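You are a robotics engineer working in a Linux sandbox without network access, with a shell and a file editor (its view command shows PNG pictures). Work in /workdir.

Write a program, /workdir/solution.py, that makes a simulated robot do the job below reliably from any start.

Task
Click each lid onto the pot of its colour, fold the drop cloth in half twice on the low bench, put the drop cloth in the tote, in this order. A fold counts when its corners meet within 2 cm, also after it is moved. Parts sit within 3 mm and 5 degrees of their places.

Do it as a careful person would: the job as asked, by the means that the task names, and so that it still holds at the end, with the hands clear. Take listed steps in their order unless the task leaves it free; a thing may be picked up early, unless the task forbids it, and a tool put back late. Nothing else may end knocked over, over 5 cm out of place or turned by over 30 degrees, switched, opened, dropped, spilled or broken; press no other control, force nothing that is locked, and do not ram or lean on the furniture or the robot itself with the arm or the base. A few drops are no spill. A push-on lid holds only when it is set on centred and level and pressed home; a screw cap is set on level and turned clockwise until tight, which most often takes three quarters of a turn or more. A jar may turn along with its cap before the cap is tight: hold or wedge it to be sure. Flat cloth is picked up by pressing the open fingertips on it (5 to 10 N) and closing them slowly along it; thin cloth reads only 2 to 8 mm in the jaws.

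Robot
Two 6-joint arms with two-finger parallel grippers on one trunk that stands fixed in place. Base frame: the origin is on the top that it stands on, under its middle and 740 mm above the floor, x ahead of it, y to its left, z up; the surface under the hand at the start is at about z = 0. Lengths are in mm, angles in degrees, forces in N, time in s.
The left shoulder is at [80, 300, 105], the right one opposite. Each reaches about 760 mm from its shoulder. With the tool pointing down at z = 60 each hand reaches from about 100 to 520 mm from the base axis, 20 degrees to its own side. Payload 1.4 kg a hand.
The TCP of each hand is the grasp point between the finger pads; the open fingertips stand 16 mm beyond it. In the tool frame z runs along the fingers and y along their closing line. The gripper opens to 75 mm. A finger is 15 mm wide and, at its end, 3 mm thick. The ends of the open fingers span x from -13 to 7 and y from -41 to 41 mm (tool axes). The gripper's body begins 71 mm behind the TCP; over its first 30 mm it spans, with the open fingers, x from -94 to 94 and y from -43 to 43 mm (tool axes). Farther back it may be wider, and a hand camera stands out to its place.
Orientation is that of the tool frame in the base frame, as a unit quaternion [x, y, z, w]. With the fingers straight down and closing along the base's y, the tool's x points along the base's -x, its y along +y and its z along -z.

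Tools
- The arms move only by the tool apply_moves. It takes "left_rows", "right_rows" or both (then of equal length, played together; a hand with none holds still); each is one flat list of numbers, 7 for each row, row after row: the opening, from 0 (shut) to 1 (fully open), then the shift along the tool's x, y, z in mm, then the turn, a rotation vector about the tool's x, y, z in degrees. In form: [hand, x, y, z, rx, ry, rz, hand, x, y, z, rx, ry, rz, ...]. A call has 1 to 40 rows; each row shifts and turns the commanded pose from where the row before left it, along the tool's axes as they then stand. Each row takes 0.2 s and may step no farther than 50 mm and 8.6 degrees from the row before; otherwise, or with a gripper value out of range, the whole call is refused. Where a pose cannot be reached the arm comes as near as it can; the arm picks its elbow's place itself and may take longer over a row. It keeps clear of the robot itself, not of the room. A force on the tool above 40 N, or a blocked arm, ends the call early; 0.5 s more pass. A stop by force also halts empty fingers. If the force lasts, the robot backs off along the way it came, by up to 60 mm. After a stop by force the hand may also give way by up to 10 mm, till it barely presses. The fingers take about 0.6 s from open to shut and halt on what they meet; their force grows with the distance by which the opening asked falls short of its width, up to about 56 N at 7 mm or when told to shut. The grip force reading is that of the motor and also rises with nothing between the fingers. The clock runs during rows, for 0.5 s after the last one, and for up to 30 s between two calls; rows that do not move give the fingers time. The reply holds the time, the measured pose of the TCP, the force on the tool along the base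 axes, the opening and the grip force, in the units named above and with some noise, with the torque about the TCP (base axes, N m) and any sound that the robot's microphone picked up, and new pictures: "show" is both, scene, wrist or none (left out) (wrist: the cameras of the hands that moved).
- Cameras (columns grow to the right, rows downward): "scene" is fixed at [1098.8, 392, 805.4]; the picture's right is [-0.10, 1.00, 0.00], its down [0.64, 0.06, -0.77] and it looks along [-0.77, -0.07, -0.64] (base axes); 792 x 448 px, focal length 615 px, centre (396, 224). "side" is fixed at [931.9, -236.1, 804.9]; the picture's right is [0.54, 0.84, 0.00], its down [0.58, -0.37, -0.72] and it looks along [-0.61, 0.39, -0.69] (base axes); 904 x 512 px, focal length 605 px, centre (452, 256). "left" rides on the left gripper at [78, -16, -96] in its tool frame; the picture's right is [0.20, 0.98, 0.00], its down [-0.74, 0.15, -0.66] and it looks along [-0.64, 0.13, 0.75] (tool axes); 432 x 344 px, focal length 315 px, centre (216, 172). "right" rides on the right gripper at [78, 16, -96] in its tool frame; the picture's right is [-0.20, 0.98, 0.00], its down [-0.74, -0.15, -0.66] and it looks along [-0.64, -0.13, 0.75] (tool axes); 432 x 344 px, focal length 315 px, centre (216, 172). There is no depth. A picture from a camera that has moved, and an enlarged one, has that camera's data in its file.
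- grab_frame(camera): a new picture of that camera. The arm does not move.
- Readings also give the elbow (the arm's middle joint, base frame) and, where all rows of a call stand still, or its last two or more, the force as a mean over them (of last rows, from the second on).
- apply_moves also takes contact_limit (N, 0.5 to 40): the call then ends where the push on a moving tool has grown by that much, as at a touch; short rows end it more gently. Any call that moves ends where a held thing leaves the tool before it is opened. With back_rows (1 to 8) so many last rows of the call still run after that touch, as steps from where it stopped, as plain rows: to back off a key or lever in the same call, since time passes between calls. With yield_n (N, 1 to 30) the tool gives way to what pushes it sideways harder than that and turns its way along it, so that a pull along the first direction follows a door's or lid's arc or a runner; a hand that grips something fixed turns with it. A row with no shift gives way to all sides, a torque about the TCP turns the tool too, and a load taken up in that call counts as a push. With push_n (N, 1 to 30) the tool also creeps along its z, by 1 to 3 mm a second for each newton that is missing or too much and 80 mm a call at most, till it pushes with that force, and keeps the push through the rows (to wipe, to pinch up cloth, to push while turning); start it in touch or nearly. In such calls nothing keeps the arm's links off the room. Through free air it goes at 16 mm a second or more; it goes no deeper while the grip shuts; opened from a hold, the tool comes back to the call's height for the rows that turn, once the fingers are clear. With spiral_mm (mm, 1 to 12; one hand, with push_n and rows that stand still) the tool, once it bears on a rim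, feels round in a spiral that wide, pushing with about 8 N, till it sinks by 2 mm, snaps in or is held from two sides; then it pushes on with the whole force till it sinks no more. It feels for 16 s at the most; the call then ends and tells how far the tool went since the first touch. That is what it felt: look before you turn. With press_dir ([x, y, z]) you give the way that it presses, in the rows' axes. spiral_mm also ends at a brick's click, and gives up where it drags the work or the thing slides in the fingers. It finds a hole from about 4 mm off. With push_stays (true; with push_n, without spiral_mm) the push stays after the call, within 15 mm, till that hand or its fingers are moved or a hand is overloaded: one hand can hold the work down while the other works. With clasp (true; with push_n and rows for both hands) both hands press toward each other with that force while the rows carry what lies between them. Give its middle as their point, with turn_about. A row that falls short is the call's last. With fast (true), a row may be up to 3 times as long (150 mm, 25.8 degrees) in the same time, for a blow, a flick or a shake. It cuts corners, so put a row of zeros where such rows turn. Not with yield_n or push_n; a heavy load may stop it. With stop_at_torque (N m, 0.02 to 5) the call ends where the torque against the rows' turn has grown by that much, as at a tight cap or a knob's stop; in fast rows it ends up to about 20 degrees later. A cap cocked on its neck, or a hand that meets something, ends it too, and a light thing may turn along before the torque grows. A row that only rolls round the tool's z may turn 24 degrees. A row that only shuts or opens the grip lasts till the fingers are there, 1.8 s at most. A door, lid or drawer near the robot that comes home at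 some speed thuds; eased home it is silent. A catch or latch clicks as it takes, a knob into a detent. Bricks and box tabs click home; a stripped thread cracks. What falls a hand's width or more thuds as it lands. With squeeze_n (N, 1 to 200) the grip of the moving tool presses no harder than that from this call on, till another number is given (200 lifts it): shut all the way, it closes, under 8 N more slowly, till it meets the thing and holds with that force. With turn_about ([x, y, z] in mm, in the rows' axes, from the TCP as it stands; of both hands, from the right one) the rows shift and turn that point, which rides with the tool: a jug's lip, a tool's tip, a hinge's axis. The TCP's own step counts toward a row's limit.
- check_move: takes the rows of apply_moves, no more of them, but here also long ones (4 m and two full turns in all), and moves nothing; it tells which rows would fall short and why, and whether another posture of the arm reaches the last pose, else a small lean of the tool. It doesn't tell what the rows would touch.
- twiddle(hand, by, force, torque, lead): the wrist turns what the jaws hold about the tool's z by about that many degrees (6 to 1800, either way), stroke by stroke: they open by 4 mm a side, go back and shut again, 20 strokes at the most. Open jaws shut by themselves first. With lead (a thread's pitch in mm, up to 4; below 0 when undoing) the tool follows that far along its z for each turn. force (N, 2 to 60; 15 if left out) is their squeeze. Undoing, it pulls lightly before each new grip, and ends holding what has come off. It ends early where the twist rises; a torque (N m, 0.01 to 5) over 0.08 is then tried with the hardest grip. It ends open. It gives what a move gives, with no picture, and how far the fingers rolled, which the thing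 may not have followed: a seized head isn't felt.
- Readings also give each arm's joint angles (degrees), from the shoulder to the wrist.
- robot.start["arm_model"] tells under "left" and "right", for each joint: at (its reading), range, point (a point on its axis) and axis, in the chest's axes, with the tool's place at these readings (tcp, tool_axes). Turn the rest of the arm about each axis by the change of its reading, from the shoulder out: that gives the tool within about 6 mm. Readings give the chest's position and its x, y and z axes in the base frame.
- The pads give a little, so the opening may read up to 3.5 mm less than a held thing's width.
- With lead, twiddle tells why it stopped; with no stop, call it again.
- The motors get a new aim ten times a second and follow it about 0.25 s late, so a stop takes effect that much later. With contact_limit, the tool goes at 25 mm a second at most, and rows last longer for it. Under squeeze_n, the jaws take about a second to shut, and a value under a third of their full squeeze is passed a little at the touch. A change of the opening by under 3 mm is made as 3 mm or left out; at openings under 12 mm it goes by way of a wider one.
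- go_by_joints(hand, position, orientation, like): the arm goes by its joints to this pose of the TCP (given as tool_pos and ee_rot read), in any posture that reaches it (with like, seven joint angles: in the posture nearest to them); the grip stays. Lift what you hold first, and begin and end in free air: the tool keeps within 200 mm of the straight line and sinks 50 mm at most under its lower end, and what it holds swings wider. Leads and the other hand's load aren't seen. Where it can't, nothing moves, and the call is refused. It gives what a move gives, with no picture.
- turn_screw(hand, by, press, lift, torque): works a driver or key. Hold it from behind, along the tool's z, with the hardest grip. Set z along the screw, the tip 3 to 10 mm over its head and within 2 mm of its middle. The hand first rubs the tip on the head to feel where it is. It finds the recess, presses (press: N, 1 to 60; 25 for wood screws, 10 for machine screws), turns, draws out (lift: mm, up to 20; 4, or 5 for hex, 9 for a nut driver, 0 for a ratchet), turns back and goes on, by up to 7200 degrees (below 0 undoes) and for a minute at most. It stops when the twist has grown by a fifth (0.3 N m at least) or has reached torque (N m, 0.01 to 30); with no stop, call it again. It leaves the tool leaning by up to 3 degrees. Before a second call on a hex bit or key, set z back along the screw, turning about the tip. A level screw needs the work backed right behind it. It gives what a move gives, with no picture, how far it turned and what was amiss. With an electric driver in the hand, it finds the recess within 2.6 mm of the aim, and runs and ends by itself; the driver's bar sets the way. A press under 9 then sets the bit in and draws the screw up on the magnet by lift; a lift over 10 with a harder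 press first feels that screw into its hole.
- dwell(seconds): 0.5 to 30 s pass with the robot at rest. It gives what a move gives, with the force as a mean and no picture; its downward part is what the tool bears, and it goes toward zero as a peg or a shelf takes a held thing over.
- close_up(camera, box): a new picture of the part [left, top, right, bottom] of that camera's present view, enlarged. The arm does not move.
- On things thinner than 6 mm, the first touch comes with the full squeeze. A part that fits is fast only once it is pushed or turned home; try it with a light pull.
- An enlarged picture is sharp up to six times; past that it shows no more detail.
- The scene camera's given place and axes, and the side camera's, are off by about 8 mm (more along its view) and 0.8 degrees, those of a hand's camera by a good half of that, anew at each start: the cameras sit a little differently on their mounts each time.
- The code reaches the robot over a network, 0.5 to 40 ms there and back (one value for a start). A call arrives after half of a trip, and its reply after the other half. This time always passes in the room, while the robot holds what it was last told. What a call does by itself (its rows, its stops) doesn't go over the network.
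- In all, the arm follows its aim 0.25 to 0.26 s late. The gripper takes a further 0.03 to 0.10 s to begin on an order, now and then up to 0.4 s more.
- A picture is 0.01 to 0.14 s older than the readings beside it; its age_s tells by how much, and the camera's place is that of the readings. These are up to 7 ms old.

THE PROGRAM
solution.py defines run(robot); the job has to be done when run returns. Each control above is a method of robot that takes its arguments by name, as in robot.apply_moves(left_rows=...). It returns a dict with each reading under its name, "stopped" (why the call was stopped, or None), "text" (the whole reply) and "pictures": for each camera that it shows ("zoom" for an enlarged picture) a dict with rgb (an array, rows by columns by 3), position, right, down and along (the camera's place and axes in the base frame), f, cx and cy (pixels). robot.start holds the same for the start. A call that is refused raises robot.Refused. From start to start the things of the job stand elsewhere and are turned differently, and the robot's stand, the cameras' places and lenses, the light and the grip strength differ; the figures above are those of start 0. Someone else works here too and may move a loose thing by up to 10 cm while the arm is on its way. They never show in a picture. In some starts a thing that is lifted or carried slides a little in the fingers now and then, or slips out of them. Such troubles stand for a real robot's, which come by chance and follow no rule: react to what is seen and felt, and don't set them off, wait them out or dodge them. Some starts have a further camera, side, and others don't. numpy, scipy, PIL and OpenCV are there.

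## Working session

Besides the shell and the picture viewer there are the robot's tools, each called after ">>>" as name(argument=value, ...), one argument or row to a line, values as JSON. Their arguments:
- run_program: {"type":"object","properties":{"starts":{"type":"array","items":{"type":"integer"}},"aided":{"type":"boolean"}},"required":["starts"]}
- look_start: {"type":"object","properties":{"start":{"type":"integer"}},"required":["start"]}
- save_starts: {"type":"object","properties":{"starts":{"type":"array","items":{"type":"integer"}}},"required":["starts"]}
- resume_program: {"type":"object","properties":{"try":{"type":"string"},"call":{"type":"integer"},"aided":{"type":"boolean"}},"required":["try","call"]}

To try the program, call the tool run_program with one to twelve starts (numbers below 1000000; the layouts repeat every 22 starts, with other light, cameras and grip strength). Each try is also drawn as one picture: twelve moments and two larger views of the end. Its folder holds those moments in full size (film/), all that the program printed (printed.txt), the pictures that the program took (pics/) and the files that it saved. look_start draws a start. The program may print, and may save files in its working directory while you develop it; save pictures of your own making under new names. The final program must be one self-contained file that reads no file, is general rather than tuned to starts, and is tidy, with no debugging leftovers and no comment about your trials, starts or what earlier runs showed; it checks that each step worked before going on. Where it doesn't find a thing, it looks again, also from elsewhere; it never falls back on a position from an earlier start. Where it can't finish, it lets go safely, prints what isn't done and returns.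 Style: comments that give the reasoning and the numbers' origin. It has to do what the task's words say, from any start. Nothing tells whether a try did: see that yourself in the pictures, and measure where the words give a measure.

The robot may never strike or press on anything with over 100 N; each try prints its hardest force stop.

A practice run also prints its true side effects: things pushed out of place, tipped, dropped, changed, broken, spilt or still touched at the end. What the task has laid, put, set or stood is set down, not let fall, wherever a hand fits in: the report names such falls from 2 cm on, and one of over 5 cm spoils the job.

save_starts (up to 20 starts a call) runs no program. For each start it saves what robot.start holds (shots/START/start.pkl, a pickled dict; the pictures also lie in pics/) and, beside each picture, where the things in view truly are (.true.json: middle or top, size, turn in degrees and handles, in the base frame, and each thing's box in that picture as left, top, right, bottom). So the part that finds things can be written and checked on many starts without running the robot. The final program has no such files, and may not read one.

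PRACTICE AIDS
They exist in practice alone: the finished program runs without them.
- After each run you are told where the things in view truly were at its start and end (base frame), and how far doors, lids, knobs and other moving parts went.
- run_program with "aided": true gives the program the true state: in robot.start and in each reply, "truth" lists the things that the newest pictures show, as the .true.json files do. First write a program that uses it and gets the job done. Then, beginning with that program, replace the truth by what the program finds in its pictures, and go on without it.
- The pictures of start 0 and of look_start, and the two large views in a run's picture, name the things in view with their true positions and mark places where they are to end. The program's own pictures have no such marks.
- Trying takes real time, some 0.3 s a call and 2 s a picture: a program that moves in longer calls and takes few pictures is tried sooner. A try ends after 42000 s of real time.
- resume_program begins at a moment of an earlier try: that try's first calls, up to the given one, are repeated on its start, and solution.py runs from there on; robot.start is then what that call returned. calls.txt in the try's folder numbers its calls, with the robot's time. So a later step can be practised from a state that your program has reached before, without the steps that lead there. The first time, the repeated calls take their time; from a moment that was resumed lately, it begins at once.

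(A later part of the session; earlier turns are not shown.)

```bash
cd /workdir; cat src/h_spread.py | cut -c1-200 | tail -n +331
```

```text
            return self.take_out()
        for arm in sorted(self.arms, key=lambda arm: norm(arm.base - places.mean(0)) - 60 * (arm is self.near)):
            ends = [end for _, end in self.ends_for(arm, places)]
            if ends:
                self.among([Layer(100)], lambda: self.park(places[::200], [self.other(arm)]))
            if self.take_corner(arm, [end.place for end in ends[:4]]):
                return
            for end in ends[:3]:
                with suppress(Trouble):
                    return self.take_end(arm, self.look_for_end(arm, end, 40) or end)
        self.take_out()

    def take_out(self):
        """Lifts the cloth out of the tote, by the middle of what shows there."""
        arm, middle = self.stower, at_height(self.tote.place, 0)
        yaw, pinch = heading(middle - arm.base), Pinch(0, 60, 0, shift=(Tote.FLOOR + 3 * LAYER) * UP)
        self.stowed = True
        try:
            self.set_jaws({arm: JAW})
            shot = self.look_at(arm, middle, yaw, self.drapes(70), 380) or self.hand_shot(arm)
            chart = self.chart(shot, middle, 190, 3)
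            depth = cv2.distanceTransform((chart.cloth > 0.5).astype(np.uint8), cv2.DIST_L2, 3)
            if depth.max() * chart.step < 15:
                raise Trouble("no end of the cloth is to be had")
            spot = Corner(chart.places.reshape(-1, 3)[depth.argmax()], yaw)
            if not self.close_on(arm, spot, pinch, self.approach(arm, spot, pinch, **ANY_SCOOP)[0]):
                raise Trouble("the fingers missed the cloth")
        finally:
            self.stowed = False
        # Straight up and then a little toward the arm, the cloth does not draw the tote along.
        self.carry({arm: [at_height(arm.tip, 300), at_height(arm.tip - 40 * along(yaw), 500)]})

    def find_end(self, chart, near, inward, reach):
        """The cloth's end that points against this heading: a flat corner, or just its tip."""
        places = cloth_places([chart])
        places = places[norm(places - near) < reach + 35]
        if len(places) * chart.step ** 2 < 300:
            return None
        tip = outermost(places, -along(inward))
        flat = [c for c in chart.corners(tip.place, 100, inward, 96 * DEG) if c.flat]
        return min(flat, key=lambda corner: norm(corner.place - tip.place), default=tip)

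    def look_for_end(self, arm, expected, reach):
        """Follows the cloth's end with the camera, till it is in the middle of the view."""
        self.set_jaws({arm: JAW})
        end, place = None, expected.place
        for _ in range(3):
            shot = self.look_at(arm, place, expected.inward, self.drapes(60), 300)
            end = shot and self.find_end(self.chart(shot, place, 190), place, expected.inward, reach)
            if not end or norm(end.place - place) < 50 or norm(end.place - expected.place) > 150:
                break
            place = end.place
        return end

    # -- the tail: the lowest point of hanging cloth is at or near a corner -----

    def plan_tail(self, holder, taker, length):
        def lying(f):
            return sum(shortfall(self.room(f(ahead)), 80, least) for ahead, least
                       in ((-60, 10), (0, 45), (150, -20))) / 10

        def holding(f):
            return (self.strain_aloft(holder, f(-70, 0, length + 20))
                    + self.strain_aloft(holder, f(240, 0, length - 190))
                    + np.abs(wrap(f.yaw - heading(f(0) - taker.base))) / (15 * DEG)
                    + shortfall(-norm(f(0) - at_height(taker.base, 0)), -480, -580) / 10)

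        def taking(f):
            return sum(self.strain_at_bench(taker, f(ahead), f.yaw)[0] for ahead in (-30, 60)) / 2

        return cheapest(self.frames(np.arange(-90, 91, 15)), lying, holding, taking)

    def take_tail(self, holder):
        """Hangs the cloth from one hand and drags its tail onto the bench for the other. Gives
        about how much cloth is between them."""
        taker = self.other(holder)
        length = DIAGONAL - 40 if holder.hold.neat else 480 if holder.opening < 3.3 else 380
        for _ in range(3):
            frame = self.plan_tail(holder, taker, length)
            self.among(self.drapes(100), lambda: self.park(frame(0)[None], [taker]))
            self.carry({holder: [holder.tip + 50 * UP, frame(-70, 0, min(length + 100, 570))]}, speed=220)
            self.shake(np.cross(UP, unit(at_height(holder.tip - holder.base, 0))))
            self.carry({holder: [frame(-70, 0, length + 20)]}, rest=8)
            self.carry({holder: [frame(90, 0, length - 75), frame(240, 0, length - 190)]}, speed=130)
            end = self.look_for_end(taker, Corner(frame(0), frame.yaw), 150)
            # A tail that has not touched the bench shows beyond the hand, or not at all.
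            ahead = (end.place - frame(0)) @ along(frame.yaw) if end else 170
            length = np.clip(length - min(ahead, 170), 280, DIAGONAL)
            note('tail', frame(0), end, 'ahead', ahead, 'length', length)
            if ahead < 110:
                with suppress(Trouble):
                    self.take_end(taker, end)
                    return length
        raise Trouble("the cloth's tail is not to be had")

    # -- two hands ------------------------------------------------------------

    def stretch(self, least):
        """Takes the hands apart in the air till the cloth holds them back, and shakes it out.
        Gives their distance."""
        far, near = self.far, self.near
        # Between the arms, and ahead enough for both to be at ease.
        frame = Frames(np.array([380, near.side * (250 - least) / 3, ALOFT]), 0.0, near.side)
        goals = {far: frame(0), near: frame(0, least)}
        self.carry({arm: [arm.tip + 60 * UP * (arm.tip[2] < 400) + 0.12 * (goal - arm.tip), goal]
                    for arm, goal in goals.items()},
                   {arm: tool_axes(heading(goal - arm.base)) for arm, goal in goals.items()},
                   speed=200, rest=1)
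        self.shake(along(0.0))
        span = norm(near.tip - far.tip)
        while span < DIAGONAL:
            self.carry({near: [near.tip + frame(0, 24) - frame(0)]}, speed=90, rest=1)
            gain, span = norm(near.tip - far.tip) - span, norm(near.tip - far.tip)
            if gain < 13:
                break
        self.carry({near: [near.tip + frame(0, -50) - frame(0)]})
        self.shake(along(0.0))
        return span

    def shake(self, way):
        """Swings the cloth to and fro near its own pace of about once a second. That throws
        off a flap that hangs over the held edge."""
        beats, aims = np.array([1, 0, -1, 0] * 3 + [0] * 4), {}
        for arm in (arm for arm in self.arms if arm.hold):
            strokes = {0: np.zeros(6)}
            for beat in (1, -1):
                q = arm.q
                for reach in np.arange(1, 6) * 22:
                    farther = posture(arm, arm.tip + beat * reach * way, arm.pose[1], q)
                    if np.abs(farther - arm.q).max() > 28 * DEG or not self.is_free(arm, farther)[0]:
                        break
                    q = farther
                strokes[beat] = q - arm.q
            aims[arm] = [arm.aim + strokes[beat] for beat in beats]
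            note('shake', arm.name, [int(norm(arm.forward(arm.q + strokes[b])[0] - arm.pose[0])) for b in (1, -1)])
        self.send(aims, fast=True)
        if any(arm.opening < 0.4 for arm in aims):
            raise Trouble("the cloth has slipped out")

    def plan_flap(self, taker, holds, inward):
        """The origin is where the corner comes to lie; inward is its bisector in the frame."""
        def lying(f):
            clear = sum(shortfall(self.room(f(*at)), wanted, least) for at, wanted, least in (
                ((-90, 0), 40, 5), ((0, 0), 90, 45), ((80, -70), 40, -10), ((80, 70), 40, -10)))
            # Where it hangs at first, the cloth has to keep off the trunk and the arms' feet.
            line = np.linspace(*(across for across, _ in holds.values()), 3)
            return (clear + sum(shortfall(f(FLAP_WAY[0][0], at)[:, 0], 190, 110)
                                + shortfall(self.from_front(f(200, at)), 50, -np.inf) / 4 for at in line)) / 8

        def holding(f):
            return sum(self.strain_aloft(arm, f(ahead, across, max(up + rise, 50)))
                       for arm, (across, up) in holds.items() for ahead, rise in FLAP_WAY
                       ) + shortfall(-norm(f(0) - at_height(taker.base, 0)), -460, -580) / 12

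        def taking(f):
            return sum(self.strain_at_bench(taker, f(*at), f.yaw + f.side * inward + np.pi / 2, 15, True, 41)[0]
                       for at in ((-30, 0), (45, 40), (45, -40))) / 3

        return cheapest(self.frames(np.arange(-40, 41, 10)), lying, holding, taking)

    def way_to_rest(self, arm, frame, across):
        """Lays the hand's end of the cloth down beyond the flap, if need be on pots or tote."""
        ahead, share, up = grid(np.arange(120, 301, 20), [1, 0.85, 0.7, 0.55], [50, 105, 140])
        places = frame(ahead, share * across, up)
        cost = (self.strain_aloft(arm, places) + up / 30 + 10 * (1 - share)
                + np.abs(ahead - 110 - 0.5 * arm.tip[2]) / 25
                + shortfall(self.from_front(places), 60, -np.inf) / 8
                + np.where(up < 100, shortfall(self.room(places), 60, 30) / 8, 0))
        place = places[cost.argmin()]
        high = max(place[2], min(arm.tip[2], 105))
        stops = [at_height(place, high), place]
        return [at_height(arm.tip, high), *stops] if arm.tip[2] < high - 20 else stops

    def regrip(self, taker, holds, inward, wanted):
        """Drags a hanging corner onto the bench, where it lies flat; one hand lets go and takes
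        it. holds: how far across and up from that corner each hand is. Tells whether the corner
        that it has got is the wanted one."""
        frame = self.plan_flap(taker, holds, inward)
        (back, high), (ahead, low) = FLAP_WAY
        above = np.clip(ALOFT - max(up for _, up in holds.values()), high, high + 50)
        self.carry({arm: [frame(back, across, up + above)] for arm, (across, up) in holds.items()},
                   speed=200, rest=2, ease=GENTLY)
        self.carry({arm: [frame(back + 1, across, up + high), frame(ahead, across, max(up + low, 50))]
                    for arm, (across, up) in holds.items()}, speed=170)
        self.carry({arm: self.way_to_rest(arm, frame, across) for arm, (across, _) in holds.items()
                    if arm is taker or arm.tip[2] > 230})
        see(self, 'flaps')
        self.let_go([taker])
        way = 1 if taker is self.near else -1
        places = [frame(-25), frame(80, -70 * way), frame(0, 110 * way), frame(-90, -50 * way),
                  frame(60, 210 * way)]
        corner = self.take_corner(taker, places, lambda corner: wanted(corner, frame))
        if not corner:
            raise Trouble("no corner of the cloth lies flat")
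        note('landed', frame.measure(corner.place), wanted(corner, frame))
        return wanted(corner, frame)

    def take_flap(self, taker, span):
        """The hands hold about a diagonal. One changes to the corner that a short edge joins to
        the other's. Raising the taker lifts the other corners off the bench, and brings the far
        hand nearer."""
        keeper, way = self.other(taker), 1 if taker is self.near else -1
        angle = np.arccos(np.clip(SHORT / (span + 30), SHORT / DIAGONAL, 0.77))
        tilt, length = (8 if taker is self.near else 20) * DEG, SHORT - 25  # a round ridge
        holds = {keeper: length * np.array([-way * np.cos(angle - tilt), np.sin(angle - tilt)])}
        holds[taker] = holds[keeper] + (span - 25) * np.array([way * np.cos(tilt), np.sin(tilt)])
        self.regrip(taker, holds, way * (angle - tilt - 45 * DEG), lambda corner, _: (
            norm(corner.place - taker.dropped) > 110 and norm(corner.place - keeper.tip) < SHORT + 25))

    def take_lower_corner(self, taker, span):
        """The hands hold a short edge. A fit one changes to the corner at the end of its long
        edge. Laid down, that one shows its other face, so the new hold is fit as well."""
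        way = 1 if taker is self.far else -1
        holds = {taker: (0, LONG - 11), self.other(taker): (way * max(span - 15, 230), LONG - 11)}
        meant = self.regrip(taker, holds, way * 45 * DEG,
                            lambda corner, frame: norm(corner.place - frame(20)) < 130)
        taker.hold.fit = meant

    def leave_hanging(self, arm):
        """Lowers this hand's end of the cloth toward where it will hang from the other, and lets go."""
        keeper = self.other(arm)
        way = arm.tip - keeper.tip
        self.carry({arm: [keeper.tip + 0.7 * way - min(0.7 * norm(way), 250) * UP]})
        self.let_go([arm])

    def take_short_edge(self):
        """From the cloth as it lies or is held to its hanging untwisted by a short edge. The hands
        change corners in turn; their span tells each time what they have got."""
        if not any(arm.hold for arm in self.arms):
            self.take_any_end()
            see(self, 'end')
        flapped = False
        for _ in range(12):
            older, newer = self.by_age()
            if older.hold:
                least = np.clip(norm(older.tip - newer.tip) - 50, 250, 420)
            else:
                least = np.clip(self.take_tail(newer) - 130, 230, 450)
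                older, newer = newer, older
                see(self, 'tail %d' % least)
            span = self.stretch(least)
            short = span < SHORT + 50
            if flapped:
                newer.hold.fit = short
                older.hold.fit &= span > SHORT - 25  # else it has some cloth folded in
            see(self, 'span %d' % span)
            fit = [arm for arm in self.arms if short and arm.hold.fit]
            flapped = span > 400 and not flapped
            if len(fit) == 2:
                return
            if fit:
                self.take_lower_corner(fit[0], span)
            elif flapped:
                self.take_flap(older, span)
            else:
                self.leave_hanging(older)
        raise Trouble("the cloth does not open out")
```

```bash
cd /workdir; python3 dev/ov.py 104 | cut -c1-1100; cat src/z_run.py
```

```text
== 104_start0 137@205 trouble: the red lid is not where it was|263@376 trouble: the red lid does not go over the rim|443 span 480 l2r r0r|471 span 259 l1F r0r|509 span 573 l2F r0r|539 span 339 l2F r3F|562 put|594 nipped l1F r0F|654 placed l2F r0F|658 folded|669 patted|767@1190 !! the cloth lies out of the right hand's reach|813 span 371 l3r r2r|821@1303 !! the cloth was not carried through: out of reach|827@1314 !! the cloth was not carried through: out of reach|909 span 344 l3r r1N|944 span 586 l3N r1N|973 span 324 l3N r2F|995@1617 !! no corner of the cloth lies flat|1033 span 584 l3N r1N|1063 span 341 l0F r1N
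== 104_start17 55@112 trouble: the green lid is not where it was|290 span 562 l3N r1r|318 span 308 l0F r1r|354 span 541 l3F r1r|385 span 328 l3F r2F|431 put|460 nipped l0F r1F|514 span 324 l0N r1F|554 span 583 l0N r2F|584 span 326 l3F r2F|631 put|686 nipped l0F r1F|714 placed l0F r1F|718 folded|729 patted|749@1267 WOULD the cloth's corners do not meet|816@1375 !! a corner of the cloth is not to be had|890 span 524 l1N r3r|954 span 415 l0N r3r|990 span 586 l0N r2N|1019 span 332 l3F r2N
== 104_start20 99@163 trouble: the blue lid has to be taken anew|298 span 510 l0r r2r|328 span 227 l0r r1F|368 span 549 l0r r2F|397 span 326 l3F r2F|453 span 318 l3N r2F|491 span 584 l3N r1F|520 span 330 l0F r1F|540 put|570 nipped l3F r2F|619 placed l3F r2F|623 folded|634 patted|708@1149 !! a corner of the cloth is not to be had|775 span 585 l0N r2N|804 span 327 l0N r1F|840 span 602 l0N r2F|870 span 356 l3F r2F|899 put|929 nipped l0F r1F|957 placed l0F r1F|961 folded|972 patted|1082 side l3r r0r|1085 dragged l3r r0r|1091 creep l3r r0r|1096 creep l3r r0r|1101 creep l3r r0r|1110 placed l3r r0r|1115 folded|1126 squared
== 104_start21 266 span 519 l2r r0N|296 span 331 l1F r0N|329 span 585 l2F r0N|360 span 319 l2F r3F|406 span 320 l2F r3N|440 span 587 l1F r3N|462@777 !! no corner of the cloth lies flat|504 span 587 l1F r3r|542 span 308 l2F r3r|578 span 554 l1F r3r|611 span 428 l1F r2N|646 span 546 l0r r2N|671@1149 !! no corner of the cloth lies flat|702 span 476 l0r r2r|731 span 273 l3F r2r|753@1294 !! no corner of the cloth lies flat|790 span 524 l0r r2r|815@1398 !! no corner of the cloth lies flat|864 span 573 l0r r2N|893 span 331 l3F r2N|915@1593 !! no corner of the cloth lies flat|950 span 570 l0r r2N|981 span 277 l0r r1F|1003@1745 !! no corner of the cloth lies flat
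== 104_start24 141@210 trouble: the red lid is not where it was|256 span 464 l2r r0r|287 span 349 l2r r3F|312@493 !! no corner of the cloth lies flat|348 span 573 l2r r0N|378 span 337 l1F r0N|416 span 590 l2F r0N|446 span 329 l2F r3F|470 put|500 nipped l1F r0F|527 placed l1F r0F|531 folded|542 patted|634@1012 !! a corner of the cloth is not to be had|735 span 369 l1r r3N|768 span 352 l1r r3N|809 span 344 l1r r3N|855 span 376 l1r r3N|892 span 570 l1r r3N|920 span 278 l1r r0F|963 span 565 l1r r3F|993 span 310 l2F r3F|1014 put|1044 nipped l1F r0F
== 104_start27 120@192 trouble: the yellow lid has slipped out|204@315 trouble: the red lid is not where it was|324 span 341 l2N r0r|361 span 585 l2N r0r|389 span 281 l1F r0r|429 span 555 l2F r0r|458 span 329 l2F r3F|478 put|508 nipped l1F r0F|532 placed l1F r0F|536 folded|547 patted|614 side l2r r2r|617 dragged l2r r2r|623 creep l1r r2r|628 creep l1r r2r|633 creep l1r r2r|642 placed l1r r2r|647 folded|658 squared|676@1080 WOULD the cloth's corners do not meet|695 scooped l1r|698 stow l1r|703 stow l1r|714 stowed|732@1155 WOULD the cloth's corners do not meet|739@1160 RESULT ["the cloth's corners are not seen to meet"]|757@1182 !! the fingers missed the cloth|786@1226 !! the fingers missed the cloth|815@1268 !! the cloth was not carried through: stopped in row 12 (lef|888 span 269 l1r r3N|925 span 588 l1N r3N|953 span 290 l1N r0F|975@1545 !! no corner of the cloth lies flat|1009 span 520 l1N r3r|1031@1646 !! no corner of the cloth lies flat|1065 span 496 l1N r3r|1093 span 266 l1N r0F
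== 104_start29 250 span 487 l0r r2N|280 span 330 l3F r2N|324 span 583 l0F r2N|354 span 323 l0F r1F|383 put|413 nipped l3F r2F|440 placed l0F r2F|444 folded|455 patted|554 side l1r r2r|557 dragged l1r r2r|563 creep l1r r2r|568 creep l1r r2r|573 creep l1r r2r|582 placed l1r r2r|587 folded|598 squared|616@941 WOULD the cloth's corners do not meet|653@1007 !! a corner of the cloth is not in sight|718 span 585 l3N r1N|746 span 307 l0F r1N|768@1197 !! no corner of the cloth lies flat|811 span 489 l3r r1N|855 span 432 l3r r0N|891 span 581 l2r r0N|919 span 301 l2r r3F|940@1498 !! the cloth was not carried through: out of reach|975 span 519 l2r r0r|1001 span 264 l1F r0r|1039 span 573 l2F r0r|1069 span 330 l2F r3F|1098 put
== 104_start32 54@108 trouble: the green lid is not where it was|286 span 535 l2r r0r|308@503 !! no corner of the cloth lies flat|342 span 484 l2r r1N|364@606 !! no corner of the cloth lies flat|393 span 449 l2r r1N|415@702 !! no corner of the cloth lies flat|450 span 406 l2r r1r|498 span 532 l3N r1r|535 span 591 l3N r1N|565 span 299 l0F r1N|602 span 585 l3F r1N|666 span 468 l3F r0N|708 span 572 l2r r0N|736 span 301 l2r r3F|775 span 574 l2r r0F|797@1374 !! no corner of the cloth lies flat|832 span 540 l2N r0F|860 span 299 l2N r3F|899 span 553 l2N r0F|927@1612 !! no corner of the cloth lies flat|962 span 575 l2r r0F|989 span 277 l2r r3F
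== 104_start34 248 span 549 l2N r0N|284 span 280 l1F r0N|321 span 540 l2F r0N|350 span 325 l2F r3F|397 span 329 l2N r3F|434 span 593 l2N r0F|477 span 452 l3N r0F|514 span 559 l3N r1r|542 span 300 l0F r1r|579 span 573 l3F r1r|608 span 339 l3F r2F|628 put|658 nipped l0F r1F|661@1088 !! the cloth was not carried through: stopped in row 4 (left|697 span 590 l3N r1F|725 span 295 l3N r2F|748@1244 !! the cloth was not carried through: out of reach|790 span 551 l3r r1F|822 span 412 l3r r0N|861 span 579 l2r r0N|893 span 407 l2r r1N|930 span 589 l3N r1N|959 span 321 l3N r2F|999 span 584 l3N r1F|1029 span 324 l0F r1F
== 104_start40 266 span 479 l0N r2r|302 span 262 l3F r2r|340 span 582 l0F r2r|370 span 330 l0F r1F|390 put|420 nipped l3F r2F|451 placed l3F r2F|455 folded|466 patted|545 side l1r r1r|548 dragged l1r r2r|554 creep l1r r1r|559 creep l1r r1r|564 creep l1r r1r|573 placed l1r r1r|578 folded|589 squared|607@925 WOULD the cloth's corners do not meet|625 scooped l1r|629 stow l1r|634 stow l1r|645 stowed|649@986 WOULD the cloth's corners do not meet|656@991 RESULT ["the cloth's corners are not seen to meet"]|720 span 312 l1r r3N|758 span 575 l1r r3N|795 span 365 l1r r0F|843 span 579 l1r r3N|873 span 337 l2F r3N|909 span 592 l1F r3N|978 span 316 l1F r0F|1010 put|1041 nipped l2F r3F|1090 span 335 l2N r3F
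== 104_start8 93@153 trouble: the blue lid has to be taken anew|284 span 586 l0N r2N|315 span 334 l0N r1F|337@538 !! no corner of the cloth lies flat|372 span 545 l0N r2r|406 span 412 l1N r2r|445 span 582 l1N r3r|471 span 259 l2F r3r|510 span 589 l1F r3r|539 span 332 l1F r0F|559 put|611 nipped l2F r3F|655 placed l2F r3F|659 folded|670 patted|696@1107 WOULD the cloth's corners do not meet|758@1202 !! a corner of the cloth is not to be had|824 span 406 l0N r1N|854 span 334 l0N r1F|876@1411 !! no corner of the cloth lies flat|918 span 361 l0N r2r|962 span 354 l3N r1r|1001 span 567 l3N r1N|1031 span 321 l0F r1N|1068 span 576 l3F r1N
== 104_start9 237 span 558 l0N r2r|271 span 450 l1N r2r|308 span 544 l1N r3r|335 span 199 l2F r3r|370 span 474 l0F r3r|392@644 !! no corner of the cloth lies flat|422 span 445 l0F r2r|452 span 345 l1F r2r|488 span 468 l0F r2r|510@854 !! no corner of the cloth lies flat|546 span 536 l0F r2r|572 span 232 l3F r2r|608 span 534 l0F r2r|638 span 320 l0F r1F|683 put|715 nipped l3F r2F|761@1302 !! the cloth has slipped out|797 span 592 l3F r1N|825 span 314 l0F r1N|873 span 588 l3F r1N|902 span 340 l3F r2F|928 put|958 nipped l0F r1F|1008 placed l3F r1F|1012 folded|1023 patted


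# ----------------------------------------------------------------------------
# The job
# ----------------------------------------------------------------------------

def put_cloth_away(worker):
    """Gives what could not be done. After a setback the cloth is taken up as it lies."""
    for attempt in itertools.count(1):
        try:
            if not any(arm.hold for arm in worker.arms):
                worker.look_for_tote()
            return worker.stow(worker.fold_again(worker.fold_once()))
        except SETBACKS as trouble:
            note('TROUBLE', trouble, '' if isinstance(trouble, Trouble) else traceback.format_exc())
            see(worker, 'trouble')
            last = worker.reply["clock"] > PATIENCE or attempt > 60
            with suppress(*SETBACKS):
                worker.regroup(last)
            if last:
                return [f"the cloth is not folded and stowed: {trouble}"]


def do_job(worker):
    """Gives what could not be done."""
    for _ in range(3):
        with suppress(*SETBACKS):
            worker.survey()
            break
    else:
        return ["the whole job, since the cameras do not find the pots"]
    undone = worker.fit_lids()
    save(worker, 'lids')
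    return undone + put_cloth_away(worker)


def run(robot):
    undone = do_job(Stower(robot))
    print("Not done: " + "; ".join(undone) if undone else "Done.")
```

```bash
cd /workdir; sed -n '/def press_on/,$p' src/f_hands.py | cut -c1-160; sed -n '/def settle/,/def among/p' src/b_motion.py | cut -c1-160; cat lab1.sh lab2.sh stat.sh | cut -c1-200
```

```text
    def press_on(self, arm, place, tool, force):
        """From just above: presses the fingertips on the cloth. False if one stands on a thing."""
        self.straight(arm, place + 7 * UP - tool @ TIP, tool, speed=50, rest=1)
        self.settle(arm, place + 6 * UP, 3, 3)
        self.dip(arm, arm.tip[2] - place[2])
        self.bear(arm, -force * UP)
        arm.wish = tool
        note('pressed', arm.tip - place, self.reply[arm.name + '_force'], 'level', np.arcsin(arm.pose[1][2, 1]) / DEG)
        # The joints' friction adds up to 7 N to what the press reads.
        if self.reply[arm.name + "_force"][2] > force + 11:
            self.bear(arm, 0 * UP, 2)
            return False
        return True

    def sweep_finger(self, arm, sweep):
        """Narrows the jaws while the hand moves along, so that one fingertip stays where it is
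        and the other goes about this way. The jaws follow only steps of over 3 mm."""
        place, tool = arm.pose
        line = at_height(tool[:, 1], 0) * np.sign(tool[:, 1] @ sweep)
        steps = norm(sweep) * np.r_[np.linspace(0, 1, int(norm(sweep) / 3.4) + 1)[1:], 1, 1]
        aims = self.aims_for(arm, arm.inverse(place + np.outer(steps, line) / 2, tool))
        self.send({arm: aims}, {arm: (arm.opening - steps) / JAW})

    def shut_on_cloth(self, arm, force, sweep):
        """Gives the width at which the jaws have halted."""
        if sweep.any():
            self.sweep_finger(arm, sweep)
        # Under squeeze_n the jaws shut slowly, and then keep squeezing as the cloth gives.
        # Rows that stand quite still would each wait for the fingers.
        stir = np.outer(np.arange(8) % 2, np.eye(6)[5]) * 0.3 * DEG
        if not self.send({arm: arm.aim + stir}, {arm: np.zeros(8)}, squeeze_n=50):
            self.bear(arm, -force * UP)
            self.send({arm: [arm.aim] * 2}, squeeze_n=50)
        self.bear(arm, 0 * UP, 2)
        note('shut', arm.tip, arm.opening, arm.squeeze)
        return arm.opening
    def settle(self, arm, tip, tolerance=1.5, tries=4):
        for _ in range(tries):
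            error = tip - arm.tip
            pushing = norm(self.reply[arm.name + "_force"]) > 12
            if norm(error) < tolerance or pushing or not self.nudge(arm, error):
                break

    def bear(self, arm, force, rows=3):
        """Winds the joints' springs so that the fingertips push with just this force. A
        plain shift of the soft arm into the work would also drag it sideways."""
        rest, arm.push = arm.aim - arm.wound, force
        arm.wound = arm.winding(arm.q)
        return self.send({arm: np.linspace(arm.aim, rest + arm.wound, rows + 1)[1:]})

    # -- free travel ----------------------------------------------------------

    def among(self, cloth, move):
cd /workdir; (cat exp/lab_nip.py exp/lab_two.py; cat; cat <<'E'
PATIENCE=100
def main(robot):
    m=setup(robot);m.take_short_edge=lambda:None
    _p=m.plan_fold
    def pf():
        f=_p();f.origin=f(15);del m.plan_fold;return f
    Spreader.take_short_edge=lambda s:None;del m.take_short_edge;m.plan_fold=pf
    lower=m.fold_again(m.fold_once())
    if 'more' in globals(): more(m,lower)
E
) | sh mk.sh
cd /workdir; (cat exp/lab_two.py; cat; cat <<'E'
PATIENCE=100
def main(robot):
    m,lower=once19(robot)
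    lower=m.fold_again(lower)
    if 'more' in globals(): more(m,lower)
E
) | sh mk.sh
# dev build that never gives an attempt up, goes on folding anew, and stops hard at a clock limit
cd /workdir; (cat exp/lab_two.py; sed 's/^def run(robot)/def run0(robot)/' src/z_run.py; cat <<F
LIMIT=${1:-1900};PATIENCE=9999;LIDS=${2:-1}
class Over(BaseException): pass
_take2=Mover.take
def take2(s,r):
    _take2(s,r)
    if r['clock']>LIMIT: raise Over
Mover.take=take2
Folder.begin_anew=lambda s,why:note('WOULD',why)
def main(robot):
    m=Stower(robot)
    try:
        m.survey()
        if LIDS: print(m.fit_lids())
        save(m,'lids')
        while m.reply['clock']<LIMIT-450: note('RESULT',put_cloth_away(m))
    except Over: print('limit')
F
) | sh mk.sh
```

```bash
cd /workdir; for d in runs/104_start*; do grep -E "^[0-9]+ (placed|SEE measured|.*measured|before)" $d/notes.txt | cut -c1-190 | sed "s/^/${d#runs/104_} /"; done | grep -v "SEE placed" | head -120
```

```text
(no output)
```

```bash
cd /workdir; for d in runs/104_start*; do grep -E " (placed (left|right)|measured|before )" $d/notes.txt | cut -c1-170 | sed "s/^/${d#runs/104_start} /"; done | sed 's/Corner//; s/  */ /g' | head -120
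```

```text
0 370: ! 526.00 stopped in row 3 (right hand): the arm was blocked; the commanded pose is now the measured one ['heard: snap', 'stopped in row 3 (right hand): the arm wa
0 647: placed left [ 0.2 -0.1 -1.4] yaw off -0.95 inset [19. 1. 0.] lower ([363.3 506.2] in -64 angle 90 straight 0.00 hems [2.5 2.2]) clear 36.25
0 648: # placed left tip [10.8 9.9 5.7] o 1.50 {1: [19, 15, 21], 2: [8, 2, 0]}
0 651: placed right [1.3 2.2 2.7] yaw off -13.70 inset [19. 2.7 0. ] lower ([255.3 165.4] in 29 angle 90 straight 0.00 hems [3. 3.]) clear 29.83
0 652: # placed right tip [30.2 12. 9.8] o 1.50 {0: [32, 13, 23], 3: [-3, 0, 1]}
0 675: # measured [-1.1 0.4 0. ] left tip [34.7 4. 86. ] o 74.70 {1: [10, 3, 12], 2: [15, 9, 0]}
0 675: before [ 7.6 12.9 0. ]
0 679: # measured [ 0.7 10.6 0. ] left tip [ 26. -21.4 84.9] o 74.70 {0: [5, 3, 0], 3: [14, -25, 1]}
0 679: before [ 19.1 -19.9 0. ]
17 707: placed right [1.6 2. 2.2] yaw off 1.26 inset [21. 1.4 0. ] lower ([285.1 104.9] in 34 angle 90 straight 0.00 hems [3. 3.]) clear 39.55
17 708: # placed right tip [31.7 10.9 9.3] o 1.90 {1: [28, 10, 3], 2: [2, -5, 0]}
17 711: placed left [ 0.6 -1.8 0.9] yaw off 14.68 inset [19. -2.3 0. ] lower ([367.4 456.9] in -70 angle 90 straight 0.00 hems [1.9 2.9]) clear 15.27
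17 712: # placed left tip [10.5 3.7 7.9] o 1.90 {0: [18, -4, 26], 3: [1, -32, 0]}
17 735: # measured [35.4 36.1 0. ] left tip [61.5 10.5 85.9] o 75.10 {0: [26, 18, 0], 3: [25, -14, 0]}
17 735: before [28.2 19.3 0. ]
17 749: # measured [44.9 46.3 0. ] left tip [28.7 13.5 85.7] o 75.10 {0: [31, 37, 0], 3: [11, 7, 0]}
17 753: # measured [ 9.9 10.6 0. ] left tip [23.3 -1. 85.6] o 75.10 {1: [35, 12, 2], 2: [6, -1, 0]}
17 753: before [6.3 3.1 0. ]
20 613: placed left [ 1. -2.7 -0.5] yaw off 8.85 inset [19. 0.5 0. ] lower ([253.2 -16.7] in -24 angle 90 straight 0.00 hems [3. 2.9]) clear 37.00
20 614: # placed left tip [30.7 -8.6 6.5] o 1.90 {0: [1, 7, 5], 3: [30, -2, 9]}
20 616: placed right [-0.6 1.3 -0.6] yaw off -4.61 inset [19. 4.8 0. ] lower ([ 427.2 -326.9] in 79 angle 90 straight 0.00 hems [2.3 2.2]) clear 37.06
20 617: # placed right tip [10.9 -2.2 6.4] o 1.90 {1: [18, 15, 0], 2: [13, -1, 7]}
20 640: # measured [-2.5 -0.4 0. ] right tip [21.6 -0.7 84.2] o 74.70 {1: [35, 11, 0], 2: [4, 2, 0]}
20 640: before [18.7 -6.3 0. ]
20 644: # measured [ 12.4 -16.6 0. ] right tip [ 8.7 2.2 82.1] o 74.70 {0: [7, 3, 4], 3: [19, -19, 0]}
20 644: before [ 6. -3.1 0. ]
20 950: placed left [ 0.3 -4.7 1.2] yaw off 3.59 inset [19. -0.4 0. ] lower ([234.5 1.5] in -19 angle 90 straight 0.00 hems [3. 3.]) clear 38.66
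20 951: # placed left tip [ 29.8 -12.7 8.2] o 1.90 {0: [31, -8, 23], 3: [4, 0, 4]}
20 954: placed right [0.7 1. 1.7] yaw off 4.39 inset [19. 2.2 0. ] lower ([ 383.7 -317.4] in 70 angle 90 straight 0.00 hems [3. 3.]) clear 39.34
20 955: # placed right tip [12.3 -7.4 8.8] o 1.90 {1: [15, -5, 9], 2: [-9, 5, 0]}
20 978: # measured [-0.7 -2.8 0. ] right tip [20.4 1.8 83.3] o 75.10 {1: [6, -5, 1], 2: [8, 4, 0]}
20 978: before [19.2 -1.4 0. ]
20 982: # measured [ 15.2 -21.6 0. ] right tip [ 8.1 6.3 83.8] o 75.10 {0: [20, -21, 14], 3: [8, 2, 4]}
20 982: before [5.4 1.2 0. ]
20 996: # measured [ 6. -11.7 0. ] right tip [26.4 16.1 85.7] o 74.70 {0: [13, -9, 8], 3: [15, 18, 4]}
20 1105: placed left [-1.4 -1. 0.7] yaw off -93.60 level -15.89
20 1108: placed right [-2.7 -2.1 -1.1] yaw off -92.84 level 8.60
24 521: placed left [ 0. -1.8 -3. ] yaw off 1.79 inset [19. -0.3 0. ] lower ([242.5 -16. ] in -17 angle 90 straight 0.00 hems [3. 3.]) clear 34.57
24 522: # placed left tip [ 28.3 -10.2 4. ] o 1.60 {1: [31, -10, 6], 2: [1, 5, 0]}
24 524: placed right [-0.5 1.2 1.2] yaw off -3.92 inset [19. 0.9 0. ] lower ([ 399.9 -332. ] in 79 angle 90 straight 0.00 hems [1.9 2.6]) clear 38.82
24 525: # placed right tip [11. -6.2 8.2] o 1.60 {0: [13, -21, 14], 3: [0, 19, 0]}
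24 548: # measured [-3.2 -0.4 0. ] right tip [19.5 -9.3 83.2] o 74.40 {0: [1, -1, 10], 3: [11, 6, 0]}
24 548: before [ 17.6 -11.2 0. ]
24 552: # measured [ 12.4 -23.7 0. ] right tip [-2.2 2.3 76.4] o 74.40 {1: [26, -18, 2], 2: [8, 2, 0]}
24 552: before [ 6.7 -2.9 0. ]
24 566: # measured [ 10.6 -15.6 0. ] right tip [19.1 6.4 85. ] o 74.70 {1: [19, -15, 0], 2: [8, 2, 0]}
27 116: ! 188.20 stopped in row 6 (right hand): the held thing left the tool; the commanded pose is now the measured one ['stopped in row 6 (right hand): the held thing l
27 528: placed left [ 0.4 -0.8 0.2] yaw off 6.33 inset [19. 0.8 0. ] lower ([229.8 -47.3] in -16 angle 90 straight 0.00 hems [3. 3.]) clear 37.78
27 529: # placed left tip [28.9 -7.5 7.3] o 1.80 {1: [33, 1, 29], 2: [2, 4, 0]}
27 529: placed right [-1.1 0.3 1.5] yaw off -1.84 inset [19. 1.8 0. ] lower ([ 417.5 -348.4] in 82 angle 90 straight 0.00 hems [3. 2.5]) clear 39.13
27 530: # placed right tip [10.3 -5.3 8.4] o 1.60 {0: [9, -10, 10], 3: [-2, 16, 0]}
27 553: # measured [ 4.2 -8.5 0. ] right tip [43.6 1. 83.7] o 74.90 {0: [8, -12, 3], 3: [8, 8, 0]}
27 553: before [15.7 -7.2 0. ]
27 557: # measured [12.4 -9.5 0. ] right tip [-4.9 -3.6 75.6] o 74.90 {1: [23, -13, 13], 2: [9, -2, 0]}
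27 557: before [ 6.1 -7.2 0. ]
27 582: ! 958.50 stopped in row 10 (right hand): the held thing left the tool; the commanded pose is now the measured one ['stopped in row 10 (right hand): the held thing
27 637: placed left [-2.9 -2.2 0. ] yaw off -91.46 level -16.23
27 640: placed right [ 5.2 3. -0. ] yaw off -94.62 level 3.72
27 662: # measured [ 9.5 -15.2 0. ] right tip [-2.8 -2. 78. ] o 74.90 {0: [13, -12, 2], 2: [13, -22, 8], 3: [11, 7, 0]}
27 662: before [ 9.9 -6. 0. ]
27 676: # measured [ 9.5 -15.9 0. ] right tip [-12. 5.8 79.7] o 74.90 {0: [13, -13, 2], 2: [13, -22, 8], 3: [12, 6, 0]}
27 718: # measured [ 22.3 -23.7 0. ] left tip [29.7 8. 78.9] o 74.60 {0: [6, -17, 4], 2: [23, -32, 14], 3: [7, 7, 4]}
27 718: before [-8.7 8.8 0. ]
27 732: # measured [ 20.5 -23.3 0. ] left tip [37.6 2.4 76.3] o 74.90 {0: [5, -16, 4], 2: [20, -31, 11], 3: [5, 6, 4]}
27 814: ! 1267.90 stopped in row 12 (left hand): the held thing left the tool; the commanded pose is now the measured one ['stopped in row 12 (left hand): the held thing 
27 815: TROUBLE the cloth was not carried through: stopped in row 12 (left hand): the held thing left the tool; the commanded pose is now the measured one 
29 434: placed right [0.4 1. 0.5] yaw off -2.17 inset [19. -1.2 0. ] lower ([227.3 148.2] in 27 angle 90 straight 0.00 hems [3. 3.]) clear 37.89
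29 435: # placed right tip [28.6 7.6 7.6] o 1.60 {1: [0, 12, 0], 2: [31, 11, 18]}
29 437: placed left [-1.1 -0.3 -0.5] yaw off -1.38 inset [19. -4.5 0. ] lower ([351.9 478.8] in -64 angle 90 straight 0.00 hems [3. 3.]) clear 37.17
29 438: # placed left tip [10.5 3.2 6.6] o 1.60 {0: [4, 2, 0], 3: [19, 11, 32]}
29 461: # measured [-1.8 0.4 0. ] left tip [32.4 9.2 86.2] o 75.10 {0: [11, 3, 0], 3: [5, 4, 8]}
29 461: before [ 1.9 12.3 0. ]
29 465: # measured [ 28.3 -14.8 0. ] left tip [ 34. -17.2 85.8] o 75.10 {1: [7, 2, 0], 2: [16, 4, 16]}
29 465: before [ 30.1 -10.5 0. ]
29 479: # measured [ 3.5 -1.4 0. ] left tip [ 4. -3.6 84.2] o 74.70 {1: [8, 1, 0], 2: [12, 1, 12]}
29 577: placed right [-2.6 2.6 -0.3] yaw off 103.41 level 35.12
29 580: placed left [4.4 0.2 0.9] yaw off 94.76 level -14.50
29 602: # measured [13.4 19.1 0. ] left tip [ 10.1 -31.3 87.7] o 74.70 {0: [9, 6, 0], 1: [23, 28, 4], 3: [6, 5, 8]}
29 602: before [ -3.9 -27.2 0. ]
29 616: # measured [13.4 19.8 0. ] left tip [16.8 -5.4 87.1] o 75.10 {0: [9, 5, 0], 1: [23, 27, 3], 3: [6, 4, 7]}
34 659: ! 1087.40 stopped in row 4 (left hand): the held thing left the tool; the commanded pose is now the measured one ['stopped in row 4 (left hand): the held thing le
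34 661: TROUBLE the cloth was not carried through: stopped in row 4 (left hand): the held thing left the tool; the commanded pose is now the measured one 
40 444: placed right [0.8 2. 1.6] yaw off -2.46 inset [19. -0.2 0. ] lower ([280.8 133. ] in 32 angle 90 straight 0.00 hems [3. 3.]) clear 39.03
40 445: # placed right tip [29.6 9.2 8.7] o 1.90 {1: [-5, 12, 6], 2: [27, 15, 21]}
40 448: placed left [-0.4 -1.2 -0.2] yaw off -0.56 inset [19. -3.9 0. ] lower ([353.1 480.5] in -59 angle 90 straight 0.00 hems [2.5 3. ]) clear 37.48
40 449: # placed left tip [11.4 3.7 6.9] o 1.90 {0: [-8, -9, 0], 3: [15, 4, 10]}
40 472: # measured [-0.4 1.8 0. ] left tip [47.5 1.1 87.4] o 74.90 {0: [8, -3, 0], 3: [8, 1, 0]}
40 472: before [16.9 7.6 0. ]
40 476: # measured [7.1 5.7 0. ] left tip [ 27.8 -16.6 86.8] o 74.90 {1: [4, 1, 1], 2: [11, 7, 3]}
40 476: before [10.9 -9.7 0. ]
40 568: placed right [-3.7 3.3 0.4] yaw off 87.44 level 53.18
40 571: placed left [5.5 0.6 1.1] yaw off 90.37 level -20.49
40 593: # measured [23. 7.4 0. ] left tip [ 31.5 -26.8 88.3] o 74.90 {0: [16, -12, 0], 1: [44, 13, 15], 2: [15, 18, 2], 3: [17, -16, 0]}
40 593: before [ 15.2 -23.7 0. ]
40 607: # measured [23.7 6.7 0. ] left tip [17.6 -5.7 88.6] o 74.90 {0: [17, -13, 0], 1: [46, 11, 16], 2: [17, 17, 1], 3: [19, -17, 1]}
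40 649: # measured [32.9 6.7 0. ] left tip [50.3 37.6 87.5] o 74.90 {0: [4, 13, 4], 1: [45, 8, 19], 2: [22, 37, 9], 3: [7, 6, 6]}
40 649: before [20.6 53.8 0. ]
8 648: placed left [ 1.9 -3.4 2.2] yaw off 0.21 inset [21. -2.3 0. ] lower ([307.1 -36.7] in -35 angle 90 straight 0.00 hems [3. 3.]) clear 39.73
8 649: # placed left tip [ 33. -12.5 9.2] o 1.80 {1: [8, 1, 0], 2: [39, -10, 8]}
8 652: placed right [-1.9 1.2 -2.2] yaw off 3.25 inset [19. 2.9 0. ] lower ([ 376.3 -387.3] in 51 angle 90 straight 0.00 hems [3. 3.]) clear 13.69
8 653: # placed right tip [10.8 -4. 4.8] o 2.10 {0: [-5, 9, 0], 3: [15, -3, 5]}
8 679: before [0. 0. 0.]
8 700: # measured [ 10.3 -13.8 0. ] right tip [ 7.4 18.3 85.8] o 74.70 {1: [15, 16, 0], 2: [17, -11, 0]}
8 700: before [ 8.8 17.2 0. ]
9 708: ! 1205.80 stopped in row 1 (right hand): the held thing left the tool; the commanded pose is now the measured one ['stopped in row 1 (right hand): the held thing 
9 1001: placed right [0.2 2.6 2.1] yaw off -1.88 inset [19. 0.3 0. ] lower ([267.4 163.2] in 32 angle 90 straight 0.00 hems [3. 3.]) clear 22.09
9 1002: # placed right tip [29.3 10.6 9.3] o 1.70 {1: [27, -5, 3], 2: [6, -8, 0]}
9 1005: placed left [-1.2 -2.1 -0.5] yaw off 6.69 inset [19. -3. 0.] lower ([356. 512.7] in -67 angle 90 straight 0.00 hems [3. 2.8]) clear 37.16
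9 1006: # placed left tip [11. 2.5 6.5] o 1.70 {0: [20, 13, 14], 3: [11, -5, 0]}
9 1029: # measured [-1.8 -0.4 0. ] left tip [41.9 -0.9 84.3] o 75.00 {0: [12, 6, 13], 3: [18, 0, 0]}
9 1029: before [8.5 7.5 0. ]
9 1033: # measured [6.7 8.8 0. ] left tip [21.1 0.1 85.8] o 75.00 {1: [24, 7, 3], 2: [7, -1, 0]}
9 1033: before [1.4 8.8 0. ]
```

```bash
cd /workdir; ls -t exp | head -30; ls runs | grep -E "^(08[6-9]|09|10[0-3])" | tr '\n' ' '; grep -l -i "draw\b\|drawn\|'draw" runs/*/notes.txt | head -20; cat exp/lab_two.py | cut -c1-200 | head -80
```

```text
_x.py
lab_two.py
i1_full.py
lab_iron.py
lab_nip.py
n2.py
n1.py
util.py
lab_crease.py
lab_way.py
lab_twist.py
lab_drag.py
lab_turn.py
f3.py
f2.py
f1.py
lab_stow.py
cross.py
lab_cross.py
lab_flip.py
lab_sweep.py
lab_pinch.py
c1.py
c0.py
e4.py
sol020.py
e3.py
e2.py
e1.py
086_start19 087_start19 088_start19 089_start19 090_start19 091_start19 092_start19 093_start19 094_start19 095_start19 096_start19 097_start19 098_start19 099_start19 100_start19 101_start0 101_start1 101_start14 101_start15 101_start16 101_start17 101_start20 101_start21 101_start3 101_start6 101_start8 101_start9 102_start0 103_start0 103_start1 103_start14 103_start15 103_start16 103_start17 103_start20 103_start21 103_start3 103_start6 103_start8 103_start9 runs/072_start4/notes.txt
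runs/080_start16/notes.txt
runs/085_start12/notes.txt
runs/085_start3/notes.txt
runs/085_start7/notes.txt
runs/088_start19/notes.txt
def once19(robot):
    m=load(robot,'085_start19',Stower,'short');m.take(robot.start)
    for a in m.arms:
        a.wound=np.zeros(6);a.push=np.zeros(3);a.hold=None;a.grip=min(1,a.opening/JAW);m.reset_aim(a);a.wish=a.pose[1]
    return m,{m.near:Corner(V(378,391,1),-72*DEG),m.far:Corner(V(221.3,70.7,1),17*DEG)}
_see=see
def see(m,text,arm=None,corner=None,shoot=True):
    _see(m,text,arm,corner,shoot)
    t=[t for t in m.robot.truth if t['name']=='drop cloth']
    if t and not arm:
        c=truth_corners(m);d=c[:,None]-c;o=np.array(t[0]['corners']);e=o[np.abs(norm(o-c[0])-250).argmin()]-c[0];R=turn(2,heading(e)+np.pi/2)
        note('  ## L2 L3 L4',((c[[3,2,1]]-c[0])@R).round().astype(int).tolist(),'MAX %.0f'%norm(d).max(),'top',t[0]['top_z'],'tip',((m.near.tip-c[0])@R).round(),'outline',((o-c[0])@R).round().astype(i
_check=Folder.check_stack
def quick(s,arm,corner,layers): return corner,5
```

```bash
cd /workdir; grep -n -i -B3 -A3 "draw" runs/088_start19/notes.txt | cut -c1-170 | head -50; grep -h -i -A1 " draw" runs/08[05]_start*/notes.txt | cut -c1-150 | head -20; sed -n '/def draw/,/^    def [a-ce-z]/p' bak/src_088/i_fold.py | cut -c1-150 | head -40; python3 - <<'E'
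import json,glob
f=glob.glob('/workdir/shots/*/pics/*scene*.true.json')[0]
for t in json.load(open(f)):
    if 'cloth' in t['name']: print(t)
E
```

```text
127-178:   # before left tip [ 31.7 -20.1  40. ] o 49.60 {0: [2, 2, 0], 1: [19, -8, 8], 2: [5, 1, 6], 3: [4, -8, 0]}
128-181: pressed [-1.9 -0.3 -1.2] [-0.6, -1.0, 6.1] level -7.22
129-182:   # pressed left tip [ 18.9 -13.9  -1.2] o 49.20 {0: [2, 2, 0], 1: [19, -8, 8], 2: [5, 1, 7], 3: [4, -8, 0]}
130:184:   # drawn left tip [ 13.4 -11.3  -2.1] o 25.50 {0: [4, 2, 0], 1: [14, -4, 8], 2: [8, -1, 8], 3: [4, -7, 0]}
131-187:   # after left tip [18.2 -2.1 42. ] o 25.50 {0: [3, 3, 0], 1: [14, -5, 9], 2: [4, 2, 6], 3: [4, -7, 0]}
132-189: ## squared t=626 [[332, 216, 1], [328, 202, 10], [331, 214, 7], [323, 211, 1]] sides [17 12 10 10] []
133-190: carry {'left': array([344.5, 157.9,  20. ])} gap 334.63 clear [59]
463: ## drawn t=699 [[349, 522, 13], [360, 550, 10], [363, 563, 5], [417, 514, 49]] sides [30 14 85 77] [('l', 2, 174, 2.8, 'r')]
465: rim 98 [52 53 54 55 56 57 58 59 60 61 62 63 64 65 66 67 68 69 70 71 72 73 74 75]
468: ## drawn t=702 [[361, 544, 45], [361, 582, 10], [364, 595, 5], [429, 500, 26]] sides [ 51  14 117  83] [('l', 2, 155, 2.8, 'r')]
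469: carry {'left': array([492.5, 680.4,  70.2])} gap 481.32 clear [13]
--
816: ## drawn t=1261 [[353, 646, 6], [348, 663, 5], [343, 643, 12], [344, 632, 5]] sides [17 21 13 16] [('l', 0, 181, 2.6, 'r')]
818: rim 78 [48 49 50 51 52 53 54 55 56 57 58 59 60 61 62 63 64 65 66 67 68 69 70 71 72 73 74 75]
821: ## drawn t=1265 [[366, 669, 6], [361, 687, 5], [356, 666, 12], [356, 656, 5]] sides [18 22 12 16] [('l', 0, 166, 2.6, 'r')]
822: carry {'left': array([529.1, 687.4,  72.9])} gap 474.05 clear [19]
--
949: ## drawn t=1435 [[294, 624, 5], [362, 394, 10], [353, 363, 1], [311, 616, 7]] sides [239  33 256  18] [('l', 3, 176, 3.1, 'r')]
951: rim 75 [ 9 57 58 59 60 61 62 63 64 65 66 67 68 69 70 71 72 73 74]
954: ## drawn t=1439 [[306, 637, 5], [364, 395, 11], [355, 365, 1], [322, 627, 7]] sides [248  32 264  18] [('l', 3, 162, 3.1, 'r')]
955: carry {'left': array([461.6, 706.5,  68.5])} gap 479.01 clear [15]
--
710: ## drawn t=1115 [[292, 674, 72], [285, 682, 64], [293, 704, 54], [299, 694, 76]] sides [13 25 24 21] [('l', 2, 182, 2.9, 'r')]
712: rim 64 [38 39 40 41 42 43 44 45 46 47 48 49 50 51 52 53 54 55 56 57 58 59 60 61 62 63 64 65 66 67 68 69 70 71 72 73 74 75 76 77 78 79 80 81 84 85
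715: ## drawn t=1118 [[298, 666, 69], [290, 682, 65], [298, 705, 56], [305, 686, 78]] sides [18 25 29 23] [('l', 2, 177, 2.9, 'r')]
716: carry {'left': array([458.2, 776.6,  71.6])} gap 490.39 clear [19]Traceback (most recent call last):
  File "<stdin>", line 4, in <module>
TypeError: string indices must be integers, not 'str'
```

```bash
cd /workdir; grep -n -A8 "def truth_corners" exp/util.py | cut -c1-200; grep -n -A22 "^def see" exp/util.py | cut -c1-220; grep -n -A14 "^def load" exp/util.py | cut -c1-200; python3 - <<'E'
import json,glob
f=glob.glob('/workdir/shots/*/pics/*scene*.true.json')[0]
d=json.load(open(f))
for t in (d['things'] if 'things' in d else d.values()):
    if 'cloth' in str(t): print(str(t)[:900])
E
```

```text
3:def truth_corners(m): return np.array([t for t in m.robot.truth if t['name']=='drop cloth'][0]['own_corners'])
4-def see(m,text,arm=None,corner=None,shoot=True):
5-    if arm:
6-        if not (m.robot.truth and CLOSE[0]): return
7-        if shoot: keep(m,m.hand_shot(arm),text)
8-        c=truth_corners(m);R=turn(2,corner.inward);ks=np.flatnonzero(norm(c-corner.place)<70)
9-        return note('  #',text,arm.name,'tip',(arm.tip-corner.place)@R,'o',arm.opening,{int(k):((c[k]-corner.place)@R).round().astype(int).tolist() for k in ks})
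10-    if not m.robot.truth: return note('##',text,'t=%.0f'%m.reply['clock'])
11-    t=[]
4:def see(m,text,arm=None,corner=None,shoot=True):
5-    if arm:
6-        if not (m.robot.truth and CLOSE[0]): return
7-        if shoot: keep(m,m.hand_shot(arm),text)
8-        c=truth_corners(m);R=turn(2,corner.inward);ks=np.flatnonzero(norm(c-corner.place)<70)
9-        return note('  #',text,arm.name,'tip',(arm.tip-corner.place)@R,'o',arm.opening,{int(k):((c[k]-corner.place)@R).round().astype(int).tolist() for k in ks})
10-    if not m.robot.truth: return note('##',text,'t=%.0f'%m.reply['clock'])
11-    t=[]
12-    for s in m.fixed_shots():
13-        keep(m,s,text);t=[t for t in m.robot.truth if t['name']=='drop cloth'] or t
14-    if not t: note('##',text,'not in view');return
15-    c=np.array(t[0]['own_corners'])
16-    note('##',text,'t=%.0f'%m.reply['clock'],c.astype(int).tolist(),'sides',norm(c-np.roll(c,-1,0)).astype(int),[(a.name[0],int(norm(c-a.tip).argmin()),int(norm(c-a.tip).min()),a.opening,'F' if a.hold.fit else 'N' if 
{'name': 'drop cloth', 'centre': [356.0, 240.0, 28.0], 'corners': [[440.0, 192.0, 24.0], [309.0, 373.0, 3.0], [283.0, 351.0, 3.0], [308.0, 110.0, 7.0]], 'top_z': 90.0, 'own_corners': [[283.0, 351.0, 3.0], [321.0, 251.0, 1.0], [266.0, 138.0, 6.0], [431.0, 228.0, 33.0]], 'lies_open': 0.15, 'box': [344, 247, 428, 283]}
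```

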